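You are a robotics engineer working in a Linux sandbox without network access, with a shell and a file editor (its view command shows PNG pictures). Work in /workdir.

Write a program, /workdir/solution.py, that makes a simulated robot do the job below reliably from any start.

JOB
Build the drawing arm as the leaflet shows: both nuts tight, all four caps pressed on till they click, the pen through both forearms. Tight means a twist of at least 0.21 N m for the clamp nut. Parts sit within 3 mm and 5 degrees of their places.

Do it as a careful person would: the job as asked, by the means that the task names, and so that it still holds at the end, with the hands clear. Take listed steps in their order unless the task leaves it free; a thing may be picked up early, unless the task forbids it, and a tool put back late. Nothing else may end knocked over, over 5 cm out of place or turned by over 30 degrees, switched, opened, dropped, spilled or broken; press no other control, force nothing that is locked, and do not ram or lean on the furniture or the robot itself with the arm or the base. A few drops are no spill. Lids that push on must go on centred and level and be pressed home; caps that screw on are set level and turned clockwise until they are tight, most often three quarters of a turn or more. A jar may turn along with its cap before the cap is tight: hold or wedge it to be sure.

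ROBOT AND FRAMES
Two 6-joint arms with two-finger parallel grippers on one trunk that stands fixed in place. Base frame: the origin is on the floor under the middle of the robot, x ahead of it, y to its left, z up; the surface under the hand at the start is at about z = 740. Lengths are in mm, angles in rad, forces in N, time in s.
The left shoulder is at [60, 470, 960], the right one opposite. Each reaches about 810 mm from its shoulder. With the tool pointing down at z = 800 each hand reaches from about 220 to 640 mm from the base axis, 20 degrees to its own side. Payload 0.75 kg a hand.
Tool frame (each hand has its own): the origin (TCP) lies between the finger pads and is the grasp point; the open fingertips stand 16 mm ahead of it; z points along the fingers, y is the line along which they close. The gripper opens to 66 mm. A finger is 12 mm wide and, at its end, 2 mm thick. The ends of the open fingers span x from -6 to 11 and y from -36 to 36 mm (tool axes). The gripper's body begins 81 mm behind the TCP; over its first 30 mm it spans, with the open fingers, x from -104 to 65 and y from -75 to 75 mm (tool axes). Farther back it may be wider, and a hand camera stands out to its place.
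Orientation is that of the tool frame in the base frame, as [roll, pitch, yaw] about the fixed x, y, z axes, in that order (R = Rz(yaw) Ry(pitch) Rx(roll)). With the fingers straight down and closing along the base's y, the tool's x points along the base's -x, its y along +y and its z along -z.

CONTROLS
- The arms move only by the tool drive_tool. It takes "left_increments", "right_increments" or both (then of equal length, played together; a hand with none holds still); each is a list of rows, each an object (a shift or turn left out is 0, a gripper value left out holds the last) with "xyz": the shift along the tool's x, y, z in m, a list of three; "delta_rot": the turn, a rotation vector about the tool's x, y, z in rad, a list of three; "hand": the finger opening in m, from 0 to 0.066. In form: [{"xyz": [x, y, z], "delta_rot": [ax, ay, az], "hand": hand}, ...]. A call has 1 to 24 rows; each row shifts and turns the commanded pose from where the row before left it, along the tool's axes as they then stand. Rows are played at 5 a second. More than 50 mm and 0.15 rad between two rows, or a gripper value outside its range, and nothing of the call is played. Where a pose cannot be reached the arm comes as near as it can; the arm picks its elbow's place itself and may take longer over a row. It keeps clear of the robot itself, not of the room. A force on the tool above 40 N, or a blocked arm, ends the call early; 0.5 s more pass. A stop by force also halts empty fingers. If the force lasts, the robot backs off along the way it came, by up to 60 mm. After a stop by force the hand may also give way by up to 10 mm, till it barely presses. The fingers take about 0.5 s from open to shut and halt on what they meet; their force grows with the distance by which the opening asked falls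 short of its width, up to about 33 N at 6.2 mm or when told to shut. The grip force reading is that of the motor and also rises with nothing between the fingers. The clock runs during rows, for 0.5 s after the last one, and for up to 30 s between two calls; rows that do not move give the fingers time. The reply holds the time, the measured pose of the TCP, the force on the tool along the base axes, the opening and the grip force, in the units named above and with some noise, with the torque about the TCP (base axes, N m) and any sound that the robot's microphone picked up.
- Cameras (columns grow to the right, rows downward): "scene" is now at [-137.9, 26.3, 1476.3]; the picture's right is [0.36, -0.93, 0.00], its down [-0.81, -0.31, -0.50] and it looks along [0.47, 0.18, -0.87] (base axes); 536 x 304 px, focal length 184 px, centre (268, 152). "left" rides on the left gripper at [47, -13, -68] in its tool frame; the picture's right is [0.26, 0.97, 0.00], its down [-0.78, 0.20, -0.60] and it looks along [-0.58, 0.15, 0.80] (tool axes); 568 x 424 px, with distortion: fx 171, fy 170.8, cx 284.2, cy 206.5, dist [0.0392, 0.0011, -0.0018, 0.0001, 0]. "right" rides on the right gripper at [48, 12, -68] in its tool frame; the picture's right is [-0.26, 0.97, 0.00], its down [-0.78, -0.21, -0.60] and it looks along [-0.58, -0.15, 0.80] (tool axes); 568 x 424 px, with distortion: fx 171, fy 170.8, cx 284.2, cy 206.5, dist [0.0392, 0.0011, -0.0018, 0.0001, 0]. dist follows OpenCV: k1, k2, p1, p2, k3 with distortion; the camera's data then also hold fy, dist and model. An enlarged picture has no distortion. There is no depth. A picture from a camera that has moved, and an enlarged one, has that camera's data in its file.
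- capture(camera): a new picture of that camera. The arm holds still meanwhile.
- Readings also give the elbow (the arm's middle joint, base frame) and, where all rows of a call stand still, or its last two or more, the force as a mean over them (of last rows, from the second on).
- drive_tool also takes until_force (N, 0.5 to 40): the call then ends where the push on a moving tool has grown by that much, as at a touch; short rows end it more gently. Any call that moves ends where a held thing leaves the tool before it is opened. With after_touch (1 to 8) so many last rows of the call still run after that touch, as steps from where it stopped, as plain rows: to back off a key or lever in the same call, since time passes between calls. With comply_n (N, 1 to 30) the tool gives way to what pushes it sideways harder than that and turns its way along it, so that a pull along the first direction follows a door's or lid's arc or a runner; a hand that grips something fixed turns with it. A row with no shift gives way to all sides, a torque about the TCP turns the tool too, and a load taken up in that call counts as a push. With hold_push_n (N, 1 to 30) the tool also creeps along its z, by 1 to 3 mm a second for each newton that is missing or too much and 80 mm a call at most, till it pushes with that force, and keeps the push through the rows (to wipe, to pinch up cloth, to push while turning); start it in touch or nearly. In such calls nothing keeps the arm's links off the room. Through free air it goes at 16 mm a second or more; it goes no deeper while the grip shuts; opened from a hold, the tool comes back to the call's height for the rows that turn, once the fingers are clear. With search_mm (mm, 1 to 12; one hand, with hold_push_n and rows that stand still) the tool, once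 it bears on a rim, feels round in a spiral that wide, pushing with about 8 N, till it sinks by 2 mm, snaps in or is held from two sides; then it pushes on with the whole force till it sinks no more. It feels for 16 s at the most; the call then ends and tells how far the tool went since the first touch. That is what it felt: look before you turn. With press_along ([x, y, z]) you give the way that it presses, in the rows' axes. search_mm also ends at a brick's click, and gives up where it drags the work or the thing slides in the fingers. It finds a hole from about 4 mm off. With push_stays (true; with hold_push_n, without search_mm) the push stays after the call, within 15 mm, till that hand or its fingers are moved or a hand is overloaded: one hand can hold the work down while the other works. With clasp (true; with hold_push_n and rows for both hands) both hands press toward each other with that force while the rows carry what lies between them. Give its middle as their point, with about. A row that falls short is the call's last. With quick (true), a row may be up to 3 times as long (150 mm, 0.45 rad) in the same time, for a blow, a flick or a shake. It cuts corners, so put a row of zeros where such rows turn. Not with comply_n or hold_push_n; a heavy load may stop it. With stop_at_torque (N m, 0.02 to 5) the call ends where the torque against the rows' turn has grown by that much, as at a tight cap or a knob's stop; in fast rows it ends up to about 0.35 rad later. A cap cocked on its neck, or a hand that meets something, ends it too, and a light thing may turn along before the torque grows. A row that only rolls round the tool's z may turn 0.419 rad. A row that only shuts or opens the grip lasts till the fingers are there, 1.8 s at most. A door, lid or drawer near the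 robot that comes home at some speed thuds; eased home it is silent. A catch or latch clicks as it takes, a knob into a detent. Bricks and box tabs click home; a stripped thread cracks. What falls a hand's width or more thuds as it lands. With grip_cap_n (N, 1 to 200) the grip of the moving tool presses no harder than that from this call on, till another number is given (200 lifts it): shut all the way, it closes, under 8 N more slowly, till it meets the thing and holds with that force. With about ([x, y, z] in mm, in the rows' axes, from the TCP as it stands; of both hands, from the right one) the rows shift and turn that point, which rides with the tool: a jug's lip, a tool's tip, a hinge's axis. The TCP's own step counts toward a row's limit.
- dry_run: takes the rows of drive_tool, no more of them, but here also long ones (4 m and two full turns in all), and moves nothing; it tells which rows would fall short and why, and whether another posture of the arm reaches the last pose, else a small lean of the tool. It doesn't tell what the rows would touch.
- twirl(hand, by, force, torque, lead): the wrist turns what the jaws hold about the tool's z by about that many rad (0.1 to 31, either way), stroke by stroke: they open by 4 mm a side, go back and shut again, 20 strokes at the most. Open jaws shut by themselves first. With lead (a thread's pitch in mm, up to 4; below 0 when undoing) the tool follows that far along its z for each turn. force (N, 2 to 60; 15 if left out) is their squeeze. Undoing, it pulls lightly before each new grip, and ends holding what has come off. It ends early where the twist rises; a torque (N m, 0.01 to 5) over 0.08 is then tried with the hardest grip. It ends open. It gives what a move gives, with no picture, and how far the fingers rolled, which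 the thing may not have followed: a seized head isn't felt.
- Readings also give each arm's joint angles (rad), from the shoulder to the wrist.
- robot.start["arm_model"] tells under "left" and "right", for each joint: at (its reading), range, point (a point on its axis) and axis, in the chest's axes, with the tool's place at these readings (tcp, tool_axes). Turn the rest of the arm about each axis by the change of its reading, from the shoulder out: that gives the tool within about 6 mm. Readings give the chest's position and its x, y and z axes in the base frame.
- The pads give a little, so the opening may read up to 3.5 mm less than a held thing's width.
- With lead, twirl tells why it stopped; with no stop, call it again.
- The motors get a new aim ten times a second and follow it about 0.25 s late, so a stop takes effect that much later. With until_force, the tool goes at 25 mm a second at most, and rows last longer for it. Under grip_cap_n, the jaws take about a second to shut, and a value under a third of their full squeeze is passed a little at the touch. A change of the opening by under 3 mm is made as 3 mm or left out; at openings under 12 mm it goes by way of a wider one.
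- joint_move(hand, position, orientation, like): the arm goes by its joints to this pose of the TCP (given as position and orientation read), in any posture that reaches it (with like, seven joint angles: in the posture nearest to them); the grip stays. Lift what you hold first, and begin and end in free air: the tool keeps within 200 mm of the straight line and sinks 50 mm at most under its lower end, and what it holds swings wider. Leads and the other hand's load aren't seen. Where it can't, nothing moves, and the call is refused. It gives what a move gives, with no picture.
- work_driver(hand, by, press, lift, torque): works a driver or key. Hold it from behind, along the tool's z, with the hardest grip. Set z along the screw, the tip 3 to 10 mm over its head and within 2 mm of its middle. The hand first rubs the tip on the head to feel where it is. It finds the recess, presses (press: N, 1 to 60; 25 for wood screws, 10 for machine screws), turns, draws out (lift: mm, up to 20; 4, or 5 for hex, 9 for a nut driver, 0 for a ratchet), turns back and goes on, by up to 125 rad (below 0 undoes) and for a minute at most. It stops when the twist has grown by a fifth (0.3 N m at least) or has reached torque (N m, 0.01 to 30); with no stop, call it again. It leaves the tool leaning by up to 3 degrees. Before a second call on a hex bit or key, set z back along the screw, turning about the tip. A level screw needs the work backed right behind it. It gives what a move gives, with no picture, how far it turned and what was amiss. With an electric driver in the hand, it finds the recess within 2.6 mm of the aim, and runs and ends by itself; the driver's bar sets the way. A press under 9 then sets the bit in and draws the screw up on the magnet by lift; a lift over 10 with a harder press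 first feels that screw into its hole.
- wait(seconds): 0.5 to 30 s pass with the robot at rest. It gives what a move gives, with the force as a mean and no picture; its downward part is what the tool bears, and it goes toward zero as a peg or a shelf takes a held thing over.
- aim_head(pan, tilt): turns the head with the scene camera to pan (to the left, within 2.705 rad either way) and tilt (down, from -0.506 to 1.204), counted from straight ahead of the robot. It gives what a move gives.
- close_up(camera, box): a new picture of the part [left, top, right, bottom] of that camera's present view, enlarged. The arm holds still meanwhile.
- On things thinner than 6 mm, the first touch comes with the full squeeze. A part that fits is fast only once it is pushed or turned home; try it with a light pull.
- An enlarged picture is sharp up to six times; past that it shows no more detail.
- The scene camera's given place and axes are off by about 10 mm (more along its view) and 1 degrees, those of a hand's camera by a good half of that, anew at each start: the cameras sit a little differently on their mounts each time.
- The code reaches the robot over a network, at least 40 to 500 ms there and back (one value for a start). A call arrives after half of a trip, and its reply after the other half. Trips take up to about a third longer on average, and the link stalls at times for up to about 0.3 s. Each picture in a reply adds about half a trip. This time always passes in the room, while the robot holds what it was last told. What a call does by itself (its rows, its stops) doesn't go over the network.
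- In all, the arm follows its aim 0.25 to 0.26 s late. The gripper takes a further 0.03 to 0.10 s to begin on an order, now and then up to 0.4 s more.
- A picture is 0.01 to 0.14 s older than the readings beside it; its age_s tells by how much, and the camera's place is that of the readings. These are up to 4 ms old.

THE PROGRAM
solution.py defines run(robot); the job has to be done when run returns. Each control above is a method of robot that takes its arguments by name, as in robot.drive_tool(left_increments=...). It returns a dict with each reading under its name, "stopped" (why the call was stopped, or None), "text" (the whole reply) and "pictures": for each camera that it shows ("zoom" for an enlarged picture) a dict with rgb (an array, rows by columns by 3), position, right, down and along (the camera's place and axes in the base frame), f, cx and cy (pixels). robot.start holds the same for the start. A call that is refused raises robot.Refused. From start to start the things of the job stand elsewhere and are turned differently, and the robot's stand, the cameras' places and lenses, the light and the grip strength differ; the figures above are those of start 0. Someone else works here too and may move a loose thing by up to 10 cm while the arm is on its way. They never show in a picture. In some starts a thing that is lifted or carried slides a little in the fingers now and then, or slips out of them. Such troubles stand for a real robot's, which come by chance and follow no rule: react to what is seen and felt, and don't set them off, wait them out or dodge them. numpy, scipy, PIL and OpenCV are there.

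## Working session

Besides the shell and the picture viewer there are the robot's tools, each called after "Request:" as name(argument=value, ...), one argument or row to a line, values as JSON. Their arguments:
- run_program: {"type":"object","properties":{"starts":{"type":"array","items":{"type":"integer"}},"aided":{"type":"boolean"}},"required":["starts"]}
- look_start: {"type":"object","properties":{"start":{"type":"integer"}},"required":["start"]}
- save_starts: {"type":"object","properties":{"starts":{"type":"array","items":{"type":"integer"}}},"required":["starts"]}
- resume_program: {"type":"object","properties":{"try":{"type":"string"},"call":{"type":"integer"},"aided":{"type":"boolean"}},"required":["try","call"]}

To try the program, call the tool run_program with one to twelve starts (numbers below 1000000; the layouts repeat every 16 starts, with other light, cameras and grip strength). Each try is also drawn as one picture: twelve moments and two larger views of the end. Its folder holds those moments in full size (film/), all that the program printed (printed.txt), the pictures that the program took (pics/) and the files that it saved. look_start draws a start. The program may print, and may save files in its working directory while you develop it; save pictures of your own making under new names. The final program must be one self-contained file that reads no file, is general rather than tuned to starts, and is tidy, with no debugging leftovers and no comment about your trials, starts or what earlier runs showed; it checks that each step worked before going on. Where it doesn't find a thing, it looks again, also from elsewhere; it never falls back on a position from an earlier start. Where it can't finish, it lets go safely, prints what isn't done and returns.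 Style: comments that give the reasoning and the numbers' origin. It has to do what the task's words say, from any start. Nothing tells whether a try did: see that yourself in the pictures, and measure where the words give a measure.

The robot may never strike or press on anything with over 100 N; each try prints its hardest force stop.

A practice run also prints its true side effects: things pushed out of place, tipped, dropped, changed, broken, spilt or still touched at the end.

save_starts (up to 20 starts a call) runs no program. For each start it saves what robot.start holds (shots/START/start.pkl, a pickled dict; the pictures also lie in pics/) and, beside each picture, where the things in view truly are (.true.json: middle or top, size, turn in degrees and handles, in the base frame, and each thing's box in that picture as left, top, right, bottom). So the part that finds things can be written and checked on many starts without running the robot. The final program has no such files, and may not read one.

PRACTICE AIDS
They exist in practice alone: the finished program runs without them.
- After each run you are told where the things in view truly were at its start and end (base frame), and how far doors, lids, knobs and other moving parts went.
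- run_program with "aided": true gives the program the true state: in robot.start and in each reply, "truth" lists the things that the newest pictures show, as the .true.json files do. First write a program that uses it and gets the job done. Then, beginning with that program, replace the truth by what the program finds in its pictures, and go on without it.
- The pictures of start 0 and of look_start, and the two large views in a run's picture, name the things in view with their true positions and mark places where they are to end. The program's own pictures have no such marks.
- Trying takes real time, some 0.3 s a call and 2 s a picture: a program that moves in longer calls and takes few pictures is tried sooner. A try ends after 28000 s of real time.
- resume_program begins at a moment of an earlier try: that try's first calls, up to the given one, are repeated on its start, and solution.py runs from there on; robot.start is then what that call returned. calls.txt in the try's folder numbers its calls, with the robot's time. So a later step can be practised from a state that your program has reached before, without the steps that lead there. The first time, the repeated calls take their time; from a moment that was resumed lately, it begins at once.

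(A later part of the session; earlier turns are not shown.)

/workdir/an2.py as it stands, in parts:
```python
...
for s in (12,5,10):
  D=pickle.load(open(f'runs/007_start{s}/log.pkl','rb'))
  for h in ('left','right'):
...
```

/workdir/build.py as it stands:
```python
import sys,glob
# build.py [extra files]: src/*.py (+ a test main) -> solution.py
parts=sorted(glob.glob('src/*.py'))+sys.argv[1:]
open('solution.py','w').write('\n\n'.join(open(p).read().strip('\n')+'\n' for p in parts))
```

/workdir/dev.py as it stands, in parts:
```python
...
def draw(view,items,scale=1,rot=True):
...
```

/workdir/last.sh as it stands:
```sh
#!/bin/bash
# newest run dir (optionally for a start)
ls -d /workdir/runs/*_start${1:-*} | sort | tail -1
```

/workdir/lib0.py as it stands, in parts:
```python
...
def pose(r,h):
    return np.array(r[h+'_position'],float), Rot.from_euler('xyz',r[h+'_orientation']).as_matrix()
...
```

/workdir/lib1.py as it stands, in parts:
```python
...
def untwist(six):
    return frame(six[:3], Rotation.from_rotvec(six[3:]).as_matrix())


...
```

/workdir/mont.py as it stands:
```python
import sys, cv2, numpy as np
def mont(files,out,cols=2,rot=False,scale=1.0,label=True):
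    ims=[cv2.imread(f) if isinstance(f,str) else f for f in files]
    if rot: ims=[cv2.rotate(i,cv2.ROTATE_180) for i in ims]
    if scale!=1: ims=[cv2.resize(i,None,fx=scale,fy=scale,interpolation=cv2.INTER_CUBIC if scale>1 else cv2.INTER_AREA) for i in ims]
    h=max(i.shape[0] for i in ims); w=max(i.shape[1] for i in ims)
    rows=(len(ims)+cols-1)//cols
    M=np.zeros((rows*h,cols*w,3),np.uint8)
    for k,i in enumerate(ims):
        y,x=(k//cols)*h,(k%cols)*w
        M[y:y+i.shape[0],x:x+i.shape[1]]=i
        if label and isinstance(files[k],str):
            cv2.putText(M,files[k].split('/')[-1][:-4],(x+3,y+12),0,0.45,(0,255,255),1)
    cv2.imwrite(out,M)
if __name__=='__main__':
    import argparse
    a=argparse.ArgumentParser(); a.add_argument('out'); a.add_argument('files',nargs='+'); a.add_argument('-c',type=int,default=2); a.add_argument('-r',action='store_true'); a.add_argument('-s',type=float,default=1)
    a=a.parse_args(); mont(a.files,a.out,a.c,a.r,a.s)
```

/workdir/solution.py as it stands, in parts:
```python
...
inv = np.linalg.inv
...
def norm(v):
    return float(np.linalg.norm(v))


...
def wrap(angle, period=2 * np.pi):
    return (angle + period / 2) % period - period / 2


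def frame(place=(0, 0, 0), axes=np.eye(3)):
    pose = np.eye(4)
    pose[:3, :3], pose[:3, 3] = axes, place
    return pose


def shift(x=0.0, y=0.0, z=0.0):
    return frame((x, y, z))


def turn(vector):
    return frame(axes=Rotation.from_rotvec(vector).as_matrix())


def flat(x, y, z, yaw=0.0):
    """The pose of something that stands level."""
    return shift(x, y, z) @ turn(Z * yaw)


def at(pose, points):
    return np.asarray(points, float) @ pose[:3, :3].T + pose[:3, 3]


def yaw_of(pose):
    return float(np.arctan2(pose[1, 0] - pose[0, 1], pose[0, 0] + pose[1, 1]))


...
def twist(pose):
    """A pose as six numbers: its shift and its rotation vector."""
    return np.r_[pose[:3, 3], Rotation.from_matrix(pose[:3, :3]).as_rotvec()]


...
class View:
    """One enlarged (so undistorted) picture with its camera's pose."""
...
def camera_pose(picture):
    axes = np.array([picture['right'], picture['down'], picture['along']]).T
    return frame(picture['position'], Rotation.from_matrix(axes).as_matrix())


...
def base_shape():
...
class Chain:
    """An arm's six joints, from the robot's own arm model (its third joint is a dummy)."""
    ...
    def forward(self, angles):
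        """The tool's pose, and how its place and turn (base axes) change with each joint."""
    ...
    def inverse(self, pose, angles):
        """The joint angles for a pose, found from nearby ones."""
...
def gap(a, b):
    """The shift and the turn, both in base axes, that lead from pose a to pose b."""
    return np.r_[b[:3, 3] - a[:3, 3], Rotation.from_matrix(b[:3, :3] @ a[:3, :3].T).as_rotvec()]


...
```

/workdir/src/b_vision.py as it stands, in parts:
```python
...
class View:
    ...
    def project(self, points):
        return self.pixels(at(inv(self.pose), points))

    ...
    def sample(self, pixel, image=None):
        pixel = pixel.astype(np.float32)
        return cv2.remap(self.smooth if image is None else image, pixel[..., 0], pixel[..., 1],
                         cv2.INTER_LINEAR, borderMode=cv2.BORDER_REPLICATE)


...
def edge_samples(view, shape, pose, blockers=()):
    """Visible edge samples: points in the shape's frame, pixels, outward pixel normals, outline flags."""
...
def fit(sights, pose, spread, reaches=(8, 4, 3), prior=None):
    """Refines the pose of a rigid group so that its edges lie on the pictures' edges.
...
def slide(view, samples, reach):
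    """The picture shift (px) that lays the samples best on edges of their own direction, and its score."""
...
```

```bash
cd /workdir; cat $(./last.sh)/printed.txt
```

```text
up [ -0.  -24.  -43.3  -0.   67.3   0. ]
0 [-2.3  1.  -3.8] [ 0.6 11.   7.6] [-1.4 -5.8 -2.7 -8.   0.7  8.4] [1.0, 0.4, 2.1]
1 [-1.7  1.7 -2.8] [0.6 9.  7.6] [-2.2 -7.1  3.  -6.7 -2.3  7.3] [-0.1, -0.5, 2.6]
2 [-1.8  0.6 -2.9] [-0.6  7.   3.6] [-1.6 -3.7 -3.4 -4.3  1.5  3.2] [-2.1, -0.6, 2.2]
3 [-2.   1.7 -3.4] [-0.6  7.   5.6] [-3.4 -6.3 -0.4 -4.3  1.1  3.4] [2.3, 1.0, 2.4]
4 [-2.2  2.  -3.6] [-0.6  9.   3.6] [-3.6 -7.8  1.6 -5.7 -0.9  1.6] [1.9, 1.2, 3.6]
5 [-1.5  1.1 -2.9] [-0.6 11.   3.6] [-0.9 -8.   4.3 -7.1 -5.   4.7] [1.7, 0.2, 2.1]
6 [-1.2 -0.2 -0.2] [ 1.6 -2.   3.6] [-2.2 -2.5 -6.3 -6.9  2.6  6.9] [1.0, 1.9, 2.3]
7 [ 0.7  0.1 -0.4] [-3.6 -2.  -1.6] [-3.  -5.8 -1.7 -2.7  0.5  3.4] [0.7, 0.6, 2.6]
8 [-0.2  0.2 -0.7] [-0.4  0.   0.6] [-3.6 -6.7 -2.5 -2.4  2.   3.2] [1.8, 0.6, 2.3]
9 [-0.1 -0.4  1.1] [ 5.6  2.  -3.6] [-1.1 -2.7 -5.9 -8.2  3.5  3.8] [1.0, 1.7, 1.7]
10 [ 1.3  0.1 -0.5] [-4.6 -0.  -0.4] [-0.9 -9.3  4.2 -4.6 -3.   2.6] [0.7, 0.3, 2.3]
11 [-1.3  0.5  0.5] [-0.6  0.   3.6] [-3.4 -6.7  1.2 -4.1 -3.   3.5] [1.1, 1.2, 3.0]
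12 [ 0.2 -0.1  0.1] [ 1.6  0.  -1.6] [-2.6 -6.1  0.5 -5.4 -1.9  3.1] [1.9, 0.1, 2.8]
13 [0.1 0.  0.2] [0.6 2.  0.6] [-1.8 -7.   2.8 -7.2 -4.4  5. ] [1.7, 1.0, 2.5]
down 2 [ 0.8 -0.7  0.7] [ 0.6 -5.  -7.6] [-2.4, -2.2, 1.6]
down 4 [ 0.8 -0.7 -0.8] [ 0.6 -5.  -7.6] [1.4, 0.5, 2.6]
down 6 [ 0.9 -0.7  0.1] [ 2.6 -7.  -6.6] [0.3, -0.5, 2.7]
down 8 [ 0.5 -1.3 -0.1] [ 0.4 -5.  -7.6] [2.5, 0.5, 3.3]
down 10 [ 0.4 -1.2 -0.5] [ 0.4 -5.  -7.6] [1.6, 1.1, 1.7]
down 12 [ 0.3 -1.3  0. ] [-1.6 -5.  -7.6] [0.9, 1.3, 3.2]
down 14 [ 0.4 -1.5 -0.4] [-1.6 -5.  -7.6] [1.8, 0.0, 2.3]
down 16 [ 0.  -1.4 -0.6] [-1.6 -5.  -7.6] [1.2, 1.0, 2.2]
hover [0.2 0.2 0.1] [-0.6  0.   0.6]
down10 [ 0.2 -0.3 -0.4] [-0.6  0.   0.6]
wait [ 0.6 -0.2  1.1] [ 1.6 -2.   0.6]
hover [ 0.   0.1 -0.5] [-1.6 -4.  -3.6]
down10 [ 0.  -0.3 -0.3] [ 0.6 -5.  -3.6]
wait [ 0.7 -0.1  0.9] [ 0.6 -7.  -4.6]
hover [0.6 0.5 0.2] [ 1.6 -2.  -0.4]
down10 [ 0.4 -0.1 -0.4] [ 1.6 -2.  -0.4]
wait [1.  0.2 0.6] [ 1.6 -4.  -0.4]
up [  0.  -33.  -29.4   3.1  62.4  -3.7]
0 [ 0.2 -0.8 -2.1] [-1.9  4.9 -3.9] [ 1.1 -3.9  1.7  0.7 -3.  -3.7] [1.0, 0.4, 3.2]
1 [ 0.5 -0.7 -2.7] [-0.6  5.9 -2.8] [ 2.1 -5.7  2.8 -4.1 -2.2  1.1] [0.9, 1.5, 4.0]
2 [ 0.1 -0.3 -1.6] [-0.5 -0.2 -5.2] [ -0.7  -2.   -2.    7.3   3.7 -10.8] [0.3, 0.9, 2.3]
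3 [ 0.3 -0.8 -1.1] [ 0.8 -1.7 -7.1] [ -0.1  -0.1  -4.6   8.6   6.3 -13.1] [-0.1, 0.2, 3.7]
4 [ 0.7 -0.8 -2.5] [ 1.9  5.2 -3.7] [ 2.8 -5.   1.4 -6.2  0.6  1.8] [0.9, 1.4, 3.5]
5 [ 0.2 -0.3 -2. ] [-2.3  1.  -4.8] [ -0.8  -3.7   0.4   7.9   1.  -10.6] [0.7, 1.1, 2.6]
6 [ 0.3 -0.7  0.5] [-1.1 -0.6  1.2] [ 0.5 -2.4  0.   7.1 -0.1 -7.1] [1.0, 1.2, 3.2]
7 [-0.5 -0.1  0.5] [ 6.6 -0.  -4.1] [  0.9   1.4  -6.8   3.4   6.9 -10.1] [0.2, 0.7, 2.5]
8 [-0.1 -0.1 -0.9] [-6.9  7.6  4.2] [ 1.6 -3.3  2.8 -1.4 -8.  -1.2] [2.0, 1.2, 3.2]
9 [ 0.  -0.5  0.1] [-2.3 -7.6 -1.2] [  0.   -0.4  -4.2  11.9   0.6 -11.2] [0.8, 0.0, 2.5]
10 [1.  1.1 1.4] [8.  0.9 1. ] [ 1.9 -1.7  1.7 -1.8  0.3 -1.2] [-1.0, -1.4, 2.1]
11 [-1.1 -0.5 -1.1] [-5.5 -0.1 -1.1] [ -0.2  -0.6  -3.    8.6   0.4 -10.2] [1.4, 1.7, 2.6]
12 [ 0.8 -0.2  0.8] [ 3.9 -3.2  4. ] [ 2.3  0.7 -4.6  0.2  5.8  1.6] [-1.2, -0.9, 2.0]
13 [-0.7  0.  -1.7] [-0.7  3.3 -7. ] [  0.3  -1.1  -6.2   7.5   5.8 -12.7] [1.2, 1.2, 3.0]
down 2 [-1.1  0.8  0.2] [-1.6  1.5  4.8] [1.5, 1.8, 3.5]
down 4 [-0.9  1.4  0.5] [-0.4  1.1  7.4] [0.7, 1.0, 2.7]
down 6 [-0.9  1.2  0.9] [0.3 0.4 7.5] [-1.1, 0.4, 1.6]
down 8 [-1.3  1.2  0.6] [-0.8  2.   7.5] [-1.0, -0.1, 2.9]
down 10 [-1.   1.3 -0.1] [-0.8  2.   7.5] [1.7, 0.9, 2.8]
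down 12 [-0.6  1.4  1.2] [ 1.3 -1.3  7.4] [-1.0, -0.3, 2.0]
down 14 [-1.   1.3 -0.6] [-0.9  1.9  9.4] [1.7, 1.0, 3.0]
down 16 [-0.5  1.6  0.2] [-0.9  1.9  9.4] [0.5, 0.1, 2.3]
hover [-0.5 -0.7 -1.6] [-2.1  3.6 -1.6]
down10 [-0.8  0.  -0.4] [-2.1  2.4  4.9]
wait [-0.5  0.7  1. ] [-1.   0.7  4.8]
hover [-0.7  0.5 -0.3] [ 3.   2.3 -1.2]
down10 [-0.9  1.  -0.5] [2.3 1.8 5.2]
wait [-0.7  1.5  2.1] [ 4.6 -1.5  5.2]
hover [-1.3 -0.7 -1. ] [-5.2  5.1 -0.8]
down10 [-1.6  1.1  0. ] [1.2 3.4 9.2]
wait [-1.1  1.4  1.7] [1.  0.9 8. ]
```

```bash
cd /workdir
cat > t/rig.py <<'E'
import pickle
np.set_printoptions(suppress=True,linewidth=200,precision=1)
def rp(r,h): return frame(r[h+'_position'],Rotation.from_euler('xyz',r[h+'_orientation']).as_matrix())
def rows(a,b,n=None):
    out=[];g=gap(a,b);p=a
    n=n or int(max(norm(g[:3])/45,norm(g[3:])/.14))+1
    for k in range(1,n+1):
        q=frame(a[:3,3]+g[:3]*k/n,turn(g[3:]*k/n)[:3,:3]@a[:3,:3]); t=twist(inv(p)@q); p=q
        out.append(dict(xyz=list(t[:3]/1000),delta_rot=list(t[3:])))
    return out
D=frame(axes=np.diag([-1.,1,-1]))
def moved(p,g): return frame(p[:3,3]+g[:3],turn(g[3:])[:3,:3]@p[:3,:3])
LOG=[]
class A:
    def __init__(s,robot,h):
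        s.robot=robot;s.h=h;s.r=robot.start;s.ch=Chain(s.r['arm_model'][h],shift(0,0,960));s.cmd=rp(s.r,h)
        s.pic=robot.start['pictures'][h]; s.mount=inv(s.cmd)@camera_pose(s.pic)
    def p(s): return rp(s.r,s.h)
    def q(s): return s.ch.inverse(s.p(),np.array(s.r[s.h+'_joint angles'])[[0,1,3,4,5,6]])
    def play(s,poses,hand=None,**kw):
        R=[];p=s.cmd
        for t in poses: R+=rows(p,t);p=t
        if hand is not None: R[0]['hand']=hand/1000
        while R:
            s.r=s.robot.drive_tool(**{s.h+'_increments':R[:24]},**kw); s.cmd=p; R=R[24:]
            if s.r['stopped']: print(s.r['stopped']); s.cmd=rp(s.r,s.h); return
    def ik(s,T):
        w=at(T,[0,0,-s.ch.hand_length])-s.ch.shoulder
        if norm(w)>585: return None
        sg=s.ch.axes[0][2]; a0=np.arctan2(*(s.ch.tool[:3,3]-s.ch.shoulder)[1::-1])
        q=s.ch.zero.copy(); q[0]+=sg*wrap(np.arctan2(w[1],w[0])-a0)
        q[5]=wrap(q[5]-wrap(yaw_of(T@D)-yaw_of(s.ch.forward(q)[0]@D))*-s.ch.axes[5][2])
        q=s.ch.inverse(T,q); q[5]=wrap(q[5])
        if norm(gap(s.ch.forward(q)[0],T))>.1 or (np.abs(q-s.ch.range.mean(1))>np.diff(s.ch.range)[:,0]/2-.05).any() or q[4]<.25: return None
        return q
    def jgo(s,q,**kw):
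        q0=s.ch.inverse(s.cmd,s.q()); n=int(np.abs(q-q0).max()/.1)+1
        P=[s.ch.forward(q0+(q-q0)*k/n)[0] for k in range(1,n+1)]
        s.play(P+[P[-1]]*2,**kw)
    def zoom(s,pts,margin=0,tag=''):
        c=at(inv(s.p()@s.mount),pts); u=c[:,:2]/np.maximum(c[:,2:],10); r2=(u**2).sum(1,keepdims=True)
        px=u*(1+.0392*r2)*s.pic['f']+[s.pic['cx'],s.pic['cy']]
        lo,hi=px.min(0)-margin,px.max(0)+margin; m=(lo+hi)/2; w=min(568,max((hi-lo)[0],(hi-lo)[1]*568/424,95)); hw=np.array([w,w*424/568])/2
        m=np.clip(m,hw,[568,424]-hw)
        o=s.robot.close_up(camera=s.h,box=[int(v) for v in np.r_[m-hw,m+hw]])
        LOG.append(dict(tag=tag,cam=s.h,pic=o['pictures']['zoom'],truth=o.get('truth'),q=s.q(),cmd=s.cmd,read={k:v for k,v in s.r.items() if k not in('pictures','text','truth')}))
        return View(o['pictures']['zoom'])
def save(robot): pickle.dump(dict(log=LOG,start=robot.start),open('log.pkl','wb'))
E
cat > t/cal.py <<'E'
def run(robot):
    arms={h:A(robot,h) for h in('left','right')}
    park={h:arms[h].ik(shift(330,s*480,1040)@D) for h,s in(('left',1),('right',-1))}
    for h in arms: arms[h].jgo(park[h])
    P=flat(422.5,-100,750) if robot.start['head pan, tilt'][0]<9 else None
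    sh=base_shape(); rng=np.random.default_rng(1)
    for h,a in arms.items():
        n=0
        while n<26:
            az=rng.uniform(-np.pi,np.pi); tl=rng.uniform(0,.75)
            T=shift(*(P[:3,3]+rng.uniform([-170,-220,150],[150,220,260])))@turn(np.array([np.cos(az),np.sin(az),0])*tl)@turn(Z*rng.uniform(-np.pi,np.pi))@D
            q=a.ik(T)
            if q is None: continue
            c=at(inv(T@a.mount),at(P,[45,0,10]))
            if abs(c[0]/c[2])>.6 or not -.75<c[1]/c[2]<-.1: continue
            a.jgo(q); a.zoom(at(P,sh.corners),15); n+=1
        for o in (66,45,30,18):
            a.play([a.cmd]*4,hand=o); a.zoom(at(a.p(),[[0,35,16],[0,-35,16],[0,35,-15],[0,-35,-15]]),5,'finger')
        a.jgo(park[h],hand=66)
    save(robot)
E
python3 build.py t/rig.py t/cal.py
```

```text
(no output)
```

Request:
run_program(
  starts=[12,28],
  aided=true,
)

```text
start 12: the program ran to its end; ended at 347 s after 145 calls; force stops 0; side effects: none; picture: runs/011_start12/film.png
truly, at the start (base frame, mm): drawing slate middle [315.0, 150.0, 761.0], turned -90.0 degrees; servo motor middle [408.0, 54.0, 780.0], turned -128.0 degrees; upper arm middle [435.0, 247.0, 768.0], turned -90.0 degrees; spacer ring middle [265.0, -250.0, 755.0], turned 60.0 degrees; footed forearm middle [515.0, 231.0, 775.0], turned -90.0 degrees; servo motor middle [282.0, -295.0, 780.0], turned 66.0 degrees; upper arm middle [380.0, 247.0, 768.0], turned -90.0 degrees; spacer ring middle [370.0, -400.0, 755.0], turned -90.0 degrees; plain forearm middle [445.0, -354.0, 763.0], turned -90.0 degrees; clamp bar middle [525.0, -340.0, 762.0], turned -90.0 degrees; felt pen middle [524.0, -470.0, 802.0], turned -90.0 degrees; shaft cap middle [312.0, 37.0,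 756.0], turned 130.0 degrees; elbow cap middle [305.0, -400.0, 756.0], turned -90.0 degrees; clamp nut middle [497.0, 64.0, 757.0], turned -64.0 degrees; elbow cap middle [374.0, -558.0, 746.0], turned 37.0 degrees; clamp nut middle [445.0, -470.0, 757.0], turned -90.0 degrees
truly, at the end (base frame, mm): drawing slate middle [315.0, 150.0, 761.0], turned -90.0 degrees; servo motor middle [408.0, 54.0, 780.0], turned -128.0 degrees; upper arm middle [435.0, 247.0, 768.0], turned -90.0 degrees; spacer ring middle [265.0, -250.0, 755.0], turned 60.0 degrees; footed forearm middle [515.0, 231.0, 775.0], turned -90.0 degrees; servo motor middle [282.0, -295.0, 780.0], turned 66.0 degrees; upper arm middle [380.0, 247.0, 768.0], turned -90.0 degrees; spacer ring middle [370.0, -400.0, 755.0], turned -90.0 degrees; plain forearm middle [445.0, -354.0, 763.0], turned -90.0 degrees; clamp bar middle [525.0, -340.0, 762.0], turned -90.0 degrees; felt pen middle [524.0, -470.0, 802.0], turned -90.0 degrees; shaft cap middle [312.0, 37.0, 756.0], turned 130.0 degrees; elbow cap middle [305.0, -400.0, 756.0], turned -90.0 degrees; clamp nut middle [497.0, 64.0, 757.0], turned -64.0 degrees; elbow cap middle [374.0, -558.0, 746.0], turned 37.0 degrees; clamp nut middle [445.0, -470.0, 757.0], turned -90.0 degrees

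start 28: the program ran to its end; ended at 343 s after 143 calls; force stops 0; side effects: none; picture: runs/011_start28/film.png
truly, at the start (base frame, mm): drawing slate middle [315.0, 150.0, 761.0], turned -90.0 degrees; servo motor middle [408.0, 54.0, 780.0], turned -128.0 degrees; upper arm middle [435.0, 247.0, 768.0], turned -90.0 degrees; spacer ring middle [265.0, -250.0, 755.0], turned 60.0 degrees; footed forearm middle [515.0, 231.0, 775.0], turned -90.0 degrees; servo motor middle [282.0, -295.0, 780.0], turned 66.0 degrees; upper arm middle [380.0, 247.0, 768.0], turned -90.0 degrees; spacer ring middle [370.0, -400.0, 755.0], turned -90.0 degrees; plain forearm middle [445.0, -354.0, 763.0], turned -90.0 degrees; clamp bar middle [525.0, -340.0, 762.0], turned -90.0 degrees; felt pen middle [524.0, -470.0, 802.0], turned -90.0 degrees; shaft cap middle [312.0, 37.0, 756.0], turned 130.0 degrees; elbow cap middle [305.0, -400.0, 756.0], turned -90.0 degrees; clamp nut middle [497.0, 64.0, 757.0], turned -64.0 degrees; shaft cap middle [450.0, 158.0, 756.0], turned 98.0 degrees; elbow cap middle [374.0, -558.0, 746.0], turned 37.0 degrees
truly, at the end (base frame, mm): drawing slate middle [315.0, 150.0, 761.0], turned -90.0 degrees; servo motor middle [408.0, 54.0, 780.0], turned -128.0 degrees; upper arm middle [435.0, 247.0, 768.0], turned -90.0 degrees; spacer ring middle [265.0, -250.0, 755.0], turned 60.0 degrees; footed forearm middle [515.0, 231.0, 775.0], turned -90.0 degrees; servo motor middle [282.0, -295.0, 780.0], turned 66.0 degrees; upper arm middle [380.0, 247.0, 768.0], turned -90.0 degrees; spacer ring middle [370.0, -400.0, 755.0], turned -90.0 degrees; plain forearm middle [445.0, -354.0, 763.0], turned -90.0 degrees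; clamp bar middle [525.0, -340.0, 762.0], turned -90.0 degrees; felt pen middle [524.0, -470.0, 802.0], turned -90.0 degrees; shaft cap middle [312.0, 37.0, 756.0], turned 130.0 degrees; elbow cap middle [305.0, -400.0, 756.0], turned -90.0 degrees; clamp nut middle [497.0, 64.0, 757.0], turned -64.0 degrees; shaft cap middle [450.0, 158.0, 756.0], turned 98.0 degrees; elbow cap middle [374.0, -558.0, 746.0], turned 37.0 degrees
```

```bash
cd /workdir; ls -la --time-style=full-iso runs/011*/ | head -30
```

```text
runs/011_start12/:
total 45428
drwxr-xr-x  4 agent agent     4096 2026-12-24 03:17:35.386904849 +0000 .
drwxr-xr-x 15 agent agent     4096 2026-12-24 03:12:56.654917367 +0000 ..
-rw-r--r--  1 agent agent     3068 1970-01-01 00:00:00.000000000 +0000 calls.txt
drwxr-xr-x  2 agent agent     4096 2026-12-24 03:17:35.378904850 +0000 film
-rw-r--r--  1 agent agent  1243690 1970-01-01 00:00:00.000000000 +0000 film.png
-rw-r--r--  1 agent agent 45227508 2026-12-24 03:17:20.642905511 +0000 log.pkl
drwxr-xr-x  2 agent agent     4096 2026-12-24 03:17:17.244528929 +0000 pics
-rw-r--r--  1 agent agent        0 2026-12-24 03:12:55.685568619 +0000 printed.txt
-rw-r--r--  1 agent agent    21645 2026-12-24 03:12:55.371047787 +0000 solution.py

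runs/011_start28/:
total 45356
drwxr-xr-x  4 agent agent     4096 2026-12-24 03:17:29.686905105 +0000 .
drwxr-xr-x 15 agent agent     4096 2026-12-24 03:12:56.654917367 +0000 ..
-rw-r--r--  1 agent agent     3022 1970-01-01 00:00:00.000000000 +0000 calls.txt
drwxr-xr-x  2 agent agent     4096 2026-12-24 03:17:29.674905106 +0000 film
-rw-r--r--  1 agent agent  1171292 1970-01-01 00:00:00.000000000 +0000 film.png
-rw-r--r--  1 agent agent 45227516 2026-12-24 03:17:16.158905713 +0000 log.pkl
drwxr-xr-x  2 agent agent     4096 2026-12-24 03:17:11.228482993 +0000 pics
-rw-r--r--  1 agent agent        0 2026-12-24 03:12:56.998594765 +0000 printed.txt
-rw-r--r--  1 agent agent    21645 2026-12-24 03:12:56.661604834 +0000 solution.py
```

```bash
cd /workdir; df -h . | tail -1; cat > an3.py <<'E'
from dev import *
import time
run=sys.argv[1]
d=pickle.load(open(run+'/log.pkl','rb')); L=[l for l in d['log'] if l['tag']!='finger']
sh=base_shape(); P=flat(422.5,-100,750); ims=[]; out=[]
for h in('left','right'):
  C=np.eye(4)
  for l in L:
    if l['cam']!=h: continue
    v=View(l['pic']); best=None; t=time.time()
    for rot in (0,-.05,.05):
      for sc in (1,.95,1.05):
        c=at(P,[0,0,10]); q=v.pose@C@turn(Z*rot)@inv(v.pose)@P; q=frame((at(q,[0,0,10])-v.pose[:3,3])*(sc-1))@q
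        _,px,n,o=edge_samples(v,sh,q); dd,s=slide(v,(px[::2],n[::2]),60)
        if best is None or s>best[0]:
            z=at(inv(v.pose),at(q,[0,0,10]))[2]
            best=(s,frame(v.pose[:3,:3]@np.r_[dd*z/v.f,0])@q)
    q,share=fit([(v,sh,np.eye(4),())],best[1],(30,30,30,.1,.1,.1),(16,12,8,4,3))
    print(h,round(v.f),round(best[0],2),round(share,2),np.round(twist(inv(P)@q)*[1,1,1,57.3,57.3,57.3],1),round(time.time()-t,1))
    out.append(dict(h=h,q=l['q'],cam=v.pose,fit=q,share=share,read=l['read'],cmd=l['cmd']))
    ims.append(draw(v,[(sh,q)]))
pickle.dump(dict(out=out,model=d['start']['arm_model']),open(run+'/fits.pkl','wb'))
mont(ims[::3],'v/a.png',5,scale=.6)
E
python3 an3.py runs/011_start12
```

```text
/dev/vda        252G  1.7G   80G   3% /
left 273 0.8 0.84 [  5.1   5.7 -14.4   1.8  -0.3  -0.3] 0.6
left 275 0.9 0.93 [  4.    6.  -13.4   1.8   0.2  -0.5] 0.6
left 225 0.92 0.95 [ -2.1   1.2 -14.3   1.5   0.4  -1.3] 0.6
left 300 0.9 0.92 [  7.6   8.9 -10.4   2.3  -0.8  -0.2] 0.6
left 310 0.89 0.92 [ -5.2  10.  -17.1   2.7  -0.2  -0.6] 0.6
left 343 0.84 0.88 [ 5.5  7.9 -8.5  2.6 -0.4 -0.1] 0.6
left 335 0.8 0.8 [  5.4  10.2 -15.    2.2  -0.8  -0.1] 0.6
left 341 0.88 0.91 [  3.3   9.5 -16.6   2.3  -0.5  -0.3] 0.6
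left 474 0.71 0.72 [ 10.8   7.2 -10.9   1.9  -0.6   0.1] 0.5
left 286 0.89 0.89 [  7.8  10.6 -10.7   2.3  -0.9   0.4] 0.4
left 242 0.88 0.95 [  8.    8.9 -10.2   1.7  -0.5   0. ] 0.4
left 272 0.88 0.9 [  7.4   9.5 -10.2   2.4  -0.8   0.4] 0.5
left 324 0.91 0.91 [11.   3.9 -6.7  1.7 -0.5 -0.1] 0.5
left 238 0.89 0.92 [  3.8  10.5 -13.4   2.6  -0.7  -0.3] 0.5
left 324 0.81 0.83 [ 9.9  6.6 -8.   2.1 -0.6  0.3] 0.6
left 421 0.92 0.95 [ 11.1   7.7 -13.9   1.8  -0.9   0.2] 0.6
left 305 0.84 0.87 [  5.1   9.3 -13.8   2.    0.2  -0.2] 0.6
left 259 0.88 0.94 [10.9 10.1 -8.2  1.5 -0.8  0.3] 0.6
left 247 0.9 0.9 [ -8.6  -1.  -15.1   1.3   1.   -1.7] 0.6
left 179 0.87 0.92 [ -5.2   5.4 -15.2   2.6  -0.1  -1.2] 0.6
left 242 0.92 0.92 [  1.4   6.1 -13.9   1.9   0.2  -0.4] 0.6
left 418 0.87 0.86 [12.8 11.2 -8.6  1.9 -1.1  0.4] 0.6
left 350 0.86 0.93 [ -0.7   8.1 -14.9   2.6  -0.5  -0.2] 0.6
left 233 0.92 0.92 [  5.7   5.  -13.9   1.6  -0.3  -0.5] 0.6
left 179 0.83 0.85 [10.   9.6 -9.5  1.6 -0.6  0.1] 0.6
left 337 0.7 0.69 [  8.6   4.5 -11.9   2.   -0.5   0.2] 0.6
right 340 0.9 0.91 [-2.6  7.6 -6.8  1.   1.  -1.8] 0.6
right 203 0.9 0.92 [-3.1  4.7 -7.6  0.9  0.9 -1.8] 0.6
right 179 0.84 0.81 [-0.9 12.4 -2.   1.3  1.4 -1.5] 0.6
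right 330 0.81 0.9 [-3.8 -4.8 -9.5  0.7  1.7 -2. ] 0.6
right 332 0.88 0.91 [ -4.3 -10.   -6.9   0.9   1.   -2.1] 0.6
right 255 0.74 0.81 [ 2.2 -0.9 -6.9  0.4  1.1 -1.9] 0.6
right 448 0.83 0.78 [-3.1 10.  -2.2  0.8  0.9 -1.7] 0.7
right 179 0.88 0.92 [-0.7 -1.4 -7.3  0.9  1.3 -2.1] 0.7
right 227 0.87 0.9 [ 3.6 -2.4 -6.   0.8  0.8 -2.1] 0.7
right 321 0.82 0.93 [-1.9 -3.8 -7.3  0.4  1.3 -1.8] 0.6
right 179 0.92 0.94 [ 5.1 -2.9 -5.6  0.8  1.1 -2.2] 0.4
right 510 0.76 0.79 [ 4.5  9.1 -4.9  1.   0.7 -2. ] 0.5
right 345 0.85 0.9 [ 6.6  0.7 -5.9  1.6  0.6 -2.1] 0.5
right 400 0.84 0.93 [ 0.9 -4.2 -7.9  1.   0.4 -1.7] 0.5
right 347 0.86 0.82 [-0.8  9.5 -4.   0.8  0.8 -1.7] 0.5
right 302 0.88 0.86 [ 3.6  6.7 -5.   0.6  1.3 -1.5] 0.5
right 386 0.76 0.82 [ 0.4 -3.8 -8.2  0.5  0.7 -1.8] 0.5
right 265 0.89 0.92 [ 2.8 -8.1 -7.1  1.2  1.2 -2.5] 0.6
right 179 0.85 0.85 [ 2.1  5.6 -7.6  1.4  0.9 -2.2] 0.6
right 526 0.87 0.94 [-1.  -9.5 -7.4  0.5  1.1 -1.9] 0.6
right 435 0.86 0.93 [-6.   7.  -3.6  1.1  1.7 -1.1] 0.6
right 460 0.89 0.9 [-2.9 10.1  0.3  0.4  0.9 -1.3] 0.6
right 388 0.85 0.94 [ 2.7 -8.1 -6.5  0.8  0.9 -2.3] 0.6
right 320 0.8 0.88 [-3.5 -1.  -9.3  0.8  1.9 -1.8] 0.5
right 346 0.81 0.82 [ 1.1  5.7 -8.1  1.3  0.7 -1.9] 0.4
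right 196 0.78 0.81 [-4.3 -5.4 -7.1  0.6  1.5 -2.1] 0.5
```

View /workdir/v/a.png

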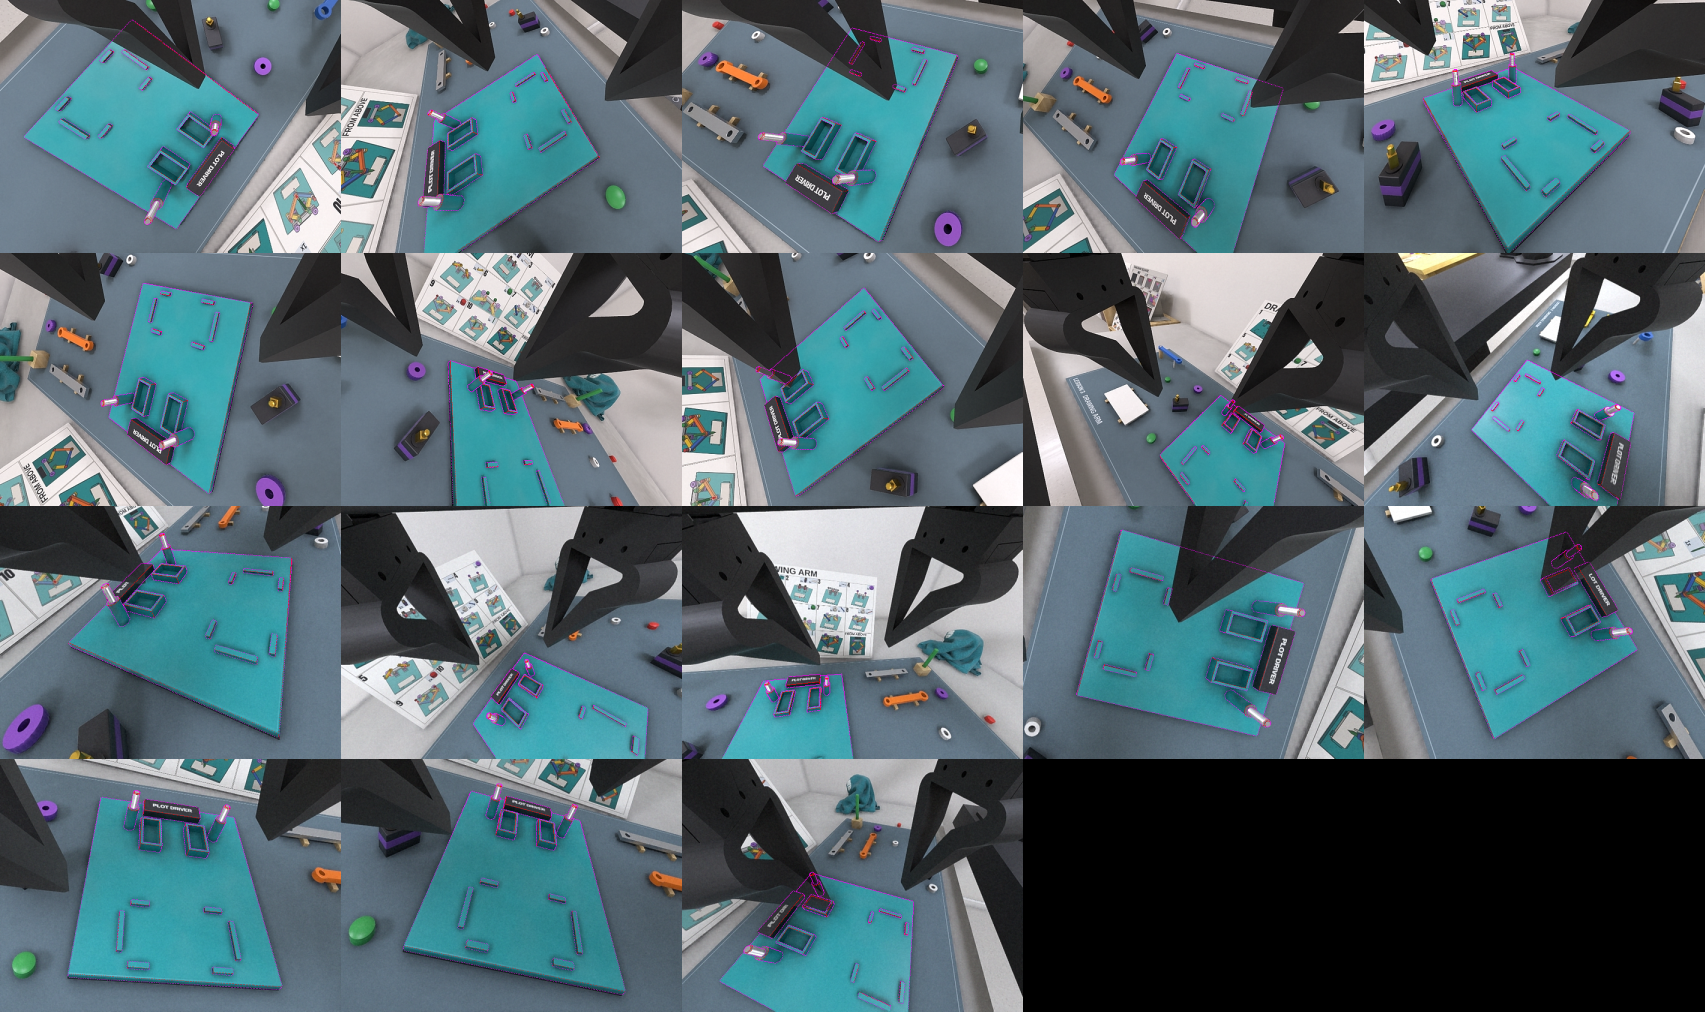

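```bash
cd /workdir; python3 an3.py runs/011_start28 >/dev/null; cat > an4.py <<'E'
from dev import *
np.set_printoptions(suppress=True,linewidth=200,precision=1)
P=flat(422.5,-100,750)
for run in sys.argv[1:]:
 d=pickle.load(open(run+'/fits.pkl','rb'))
 for h in('left','right'):
  ch=Chain(d['model'][h],shift(0,0,960)); O=[o for o in d['out'] if o['h']==h and o['share']>.65]
  def tau(q):
      T,J=ch.forward(q)
      # lever of a mass in the hand about each joint
      com=at(T,[0,0,-110]); Jc=J[:3]+np.cross(J[3:].T,com-T[:3,3]).T
      return -Jc[2]/100
  for o in O: o['tau']=tau(o['q']); o['mount']=inv(ch.forward(o['q'])[0])@o['cam']; o['qc']=ch.inverse(o['cmd'],o['q'])
  def model(x,o,use):
      q=o['q']; dq=x[12:18].copy()
      if 'sag' in use: dq+=x[18:24]*o['tau']
      if 'sign' in use: dq+=x[24:30]*np.tanh(o['tau']/.1)
      if 'gain' in use: dq+=x[30:36]*(q-ch.zero)
      if 'sin' in use: dq+=x[36:42]*np.sin(q)+x[42:48]*np.cos(q)
      if 'lag' in use: dq+=x[48:54]*np.tanh((o['qc']-q)/.002)
      return ch.forward(q+dq)[0]@untwist(x[6:12])@o['mount']
  for use in (['none'],['sag'],['sag','sign'],['sag','gain'],['sag','sin'],['sag','lag'],['sag','sign','gain','sin','lag']):
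    def res(x):
      r=[]
      for o in O:
        Pm=model(x,o,use)@inv(o['cam'])@o['fit']
        r.append(twist(inv(P@untwist(x[:6]))@Pm)*[1,1,1,200,200,200])
      return np.r_[np.concatenate(r),x[:6]*[.1,.1,.1,30,30,3],x[6:12]*[.05,.05,.05,30,30,30],x[12:]*10]
    s=least_squares(res,np.zeros(54),x_scale=np.r_[[1,1,1,.005,.005,.005]*2,[.005]*42]); r=s.fun[:6*len(O)].reshape(-1,6); x=s.x
    print(h,use,np.round(np.sqrt((r**2).mean(0))*[1,1,1,.286,.286,.286],2).tolist())
    if use in(['sag'],['sag','sign']) : print('   base',x[:6]*[1,1,1,1e3,1e3,1e3],'mount',x[6:12]*[1,1,1,1e3,1e3,1e3],'off',x[12:18]*1e3,'sag',x[18:24]*1e3,'sign',x[24:30]*1e3)
E
python3 an4.py runs/011_start12 runs/011_start28
```

```text
left ['none'] [0.27, 0.32, 0.45, 0.12, 0.12, 0.06]
left ['sag'] [0.3, 0.29, 0.43, 0.11, 0.11, 0.06]
   base [ 2.2 -3.5  0.1  1.6 -1.  -7.6] mount [ 1.7  0.3 -8.9 -4.4 -6.5  1.1] off [ -2.9   6.9   3.5  27.8 -22.8 -10. ] sag [ 0.  -0.3 -4.  -4.7  1.6  0.5] sign [0. 0. 0. 0. 0. 0.]
left ['sag', 'sign'] [0.3, 0.28, 0.44, 0.11, 0.11, 0.06]
   base [ 2.2 -3.5 -0.2  1.8 -0.7 -7.4] mount [ 1.7  0.3 -8.9 -4.4 -6.6  1.1] off [ -2.9   3.7   2.5  27.7 -20.4  -9.7] sag [ 0.  -0.3 -4.6 -6.2  4.2  0.4] sign [-0.   3.7  2.5  0.5 -3.2  3.9]
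left ['sag', 'gain'] [0.27, 0.27, 0.43, 0.12, 0.1, 0.06]
left ['sag', 'sin'] [0.26, 0.26, 0.43, 0.11, 0.1, 0.06]
left ['sag', 'lag'] [0.3, 0.28, 0.43, 0.11, 0.11, 0.06]
left ['sag', 'sign', 'gain', 'sin', 'lag'] [0.24, 0.23, 0.43, 0.11, 0.09, 0.06]
right ['none'] [0.26, 0.28, 0.27, 0.07, 0.08, 0.05]
right ['sag'] [0.22, 0.25, 0.24, 0.07, 0.08, 0.06]
   base [ 0.1  0.  -5.5  2.5 10.8 -3.7] mount [ 3.6  2.9 -8.7 -4.9 -0.9 -2.3] off [  2.9  16.    8.8 -14.6 -14.9 -20.7] sag [ 0.  -0.6 -2.2 -2.3  1.3  0.8] sign [0. 0. 0. 0. 0. 0.]
right ['sag', 'sign'] [0.22, 0.25, 0.24, 0.07, 0.08, 0.06]
   base [ 0.1  0.1 -5.5  2.6 10.7 -3.7] mount [ 3.7  2.9 -8.7 -4.9 -0.9 -2.3] off [  2.9   8.1   4.1 -14.5 -14.9 -20.8] sag [ 0.  -0.7 -2.1 -0.9  1.6  0.7] sign [-0.   8.1  4.1 -0.6 -0.1  6.5]
right ['sag', 'gain'] [0.18, 0.2, 0.25, 0.06, 0.08, 0.06]
right ['sag', 'sin'] [0.17, 0.18, 0.24, 0.06, 0.08, 0.05]
right ['sag', 'lag'] [0.21, 0.25, 0.24, 0.07, 0.08, 0.06]
right ['sag', 'sign', 'gain', 'sin', 'lag'] [0.15, 0.17, 0.23, 0.06, 0.08, 0.05]
left ['none'] [0.32, 0.39, 0.57, 0.13, 0.12, 0.06]
left ['sag'] [0.34, 0.4, 0.53, 0.12, 0.11, 0.07]
   base [ 2.3 -3.8  0.4 -0.6 -0.8 -7.6] mount [ 1.9  1.6  5.7 -5.3 -6.9  1.3] off [ -3.2   9.6  -0.7  27.1 -21.9 -11.8] sag [-0.  -0.8 -2.9 -3.8  0.3  1.4] sign [0. 0. 0. 0. 0. 0.]
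left ['sag', 'sign'] [0.34, 0.39, 0.53, 0.12, 0.11, 0.06]
   base [ 2.4 -3.8  0.2 -0.5 -0.5 -7.4] mount [ 1.9  1.6  5.6 -5.3 -7.   1.3] off [ -3.2   5.1   0.4  27.  -18.8 -11.6] sag [-0.  -0.8 -3.5 -4.1  3.3  1.3] sign [ 0.   5.1  0.4  0.1 -4.1 13.2]
left ['sag', 'gain'] [0.31, 0.36, 0.5, 0.13, 0.1, 0.06]
left ['sag', 'sin'] [0.3, 0.33, 0.48, 0.13, 0.1, 0.07]
left ['sag', 'lag'] [0.33, 0.4, 0.53, 0.12, 0.11, 0.07]
left ['sag', 'sign', 'gain', 'sin', 'lag'] [0.3, 0.31, 0.48, 0.12, 0.09, 0.07]
right ['none'] [0.28, 0.23, 0.31, 0.06, 0.08, 0.06]
right ['sag'] [0.25, 0.22, 0.31, 0.06, 0.08, 0.06]
   base [-0.4 -0.5 -4.5  0.9 11.  -2.7] mount [ 5.5  1.9 -2.   8.   2.5 -2.7] off [  3.5  11.8   8.1 -14.1 -14.5 -24.6] sag [ 0.  -0.2 -1.6 -3.1  0.1  0. ] sign [0. 0. 0. 0. 0. 0.]
right ['sag', 'sign'] [0.25, 0.22, 0.3, 0.06, 0.08, 0.06]
   base [-0.4 -0.5 -4.5  0.9 11.  -2.7] mount [ 5.5  1.9 -2.   8.   2.5 -2.7] off [  3.4   5.9   4.  -14.1 -14.5 -24.6] sag [-0.  -0.2 -1.6 -2.9  0.   0. ] sign [-0.   5.9  4.  -0.1  0.   0.3]
right ['sag', 'gain'] [0.21, 0.19, 0.26, 0.06, 0.08, 0.06]
right ['sag', 'sin'] [0.21, 0.19, 0.26, 0.06, 0.08, 0.06]
right ['sag', 'lag'] [0.25, 0.21, 0.29, 0.06, 0.08, 0.06]
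right ['sag', 'sign', 'gain', 'sin', 'lag'] [0.21, 0.18, 0.25, 0.06, 0.08, 0.06]
```

```bash
cd /workdir
cat > an5.py <<'E'
from dev import *
P=flat(422.5,-100,750)
def calib(run,h):
  d=pickle.load(open(run+'/fits.pkl','rb'))
  ch=Chain(d['model'][h],shift(0,0,960)); O=[o for o in d['out'] if o['h']==h and o['share']>.65]
  mount=inv(ch.forward(O[0]['q'])[0])@O[0]['cam']
  def res(x):
      r=[twist(inv(P@untwist(x[:6]))@ch.forward(o['q']+x[12:18])[0]@untwist(x[6:12])@mount@inv(o['cam'])@o['fit'])*[1,1,1,200,200,200] for o in O]
      return np.r_[np.concatenate(r),x[:6]*[.1,.1,.1,30,30,3],x[6:12]*[.05,.05,.05,30,30,30],x[12:]*10]
  x=least_squares(res,np.zeros(18),x_scale=np.r_[[1,1,1,.005,.005,.005]*2,[.005]*6]).x
  return untwist(x[6:12])@mount
if __name__=='__main__':
 ims=[]
 for run in ['runs/011_start12']:
  L=pickle.load(open(run+'/log.pkl','rb'))['log']
  for h in('left','right'):
    M=calib(run,h); print(np.round(M,3))
    for l in [l for l in L if l['tag']=='finger' and l['cam']==h][::2]:
        v=View(l['pic']); v.pose=M; o=l['read'][h+'_opening']
        # rectified inner faces: x -30..30, z -45..25 at 6 px/mm
        for s in(1,-1):
            xs,zs=np.meshgrid(np.arange(-30,30,1/6),np.arange(-45,25,1/6))
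            im=v.sample(v.project(np.stack([xs,0*xs+s*o/2,zs],-1)),v.rgb.astype(np.float32))
            im=(255*(im/255)**.55).astype(np.uint8)[...,::-1].copy()
            for x in range(-30,30,5):
                for z in range(-45,25,5): cv2.circle(im,((x+30)*6,(z+45)*6),2 if x==0 or z==0 else 1,(0,0,255),-1)
            cv2.putText(im,f'{h} {o} {s}',(3,14),0,.5,(0,255,255)); ims.append(im)
 mont(ims,'v/a.png',4)
E
python3 an5.py
```

```text
[[ 2.5400e-01 -7.7300e-01 -5.8200e-01  4.9606e+01]
 [ 9.6700e-01  2.0100e-01  1.5500e-01 -1.2527e+01]
 [-3.0000e-03 -6.0200e-01  7.9800e-01 -7.5423e+01]
 [ 0.0000e+00  0.0000e+00  0.0000e+00  1.0000e+00]]
[[-2.5300e-01 -7.7600e-01 -5.7800e-01  5.1312e+01]
 [ 9.6700e-01 -2.0600e-01 -1.4700e-01  1.4942e+01]
 [-5.0000e-03 -5.9700e-01  8.0300e-01 -7.6344e+01]
 [ 0.0000e+00  0.0000e+00  0.0000e+00  1.0000e+00]]
```

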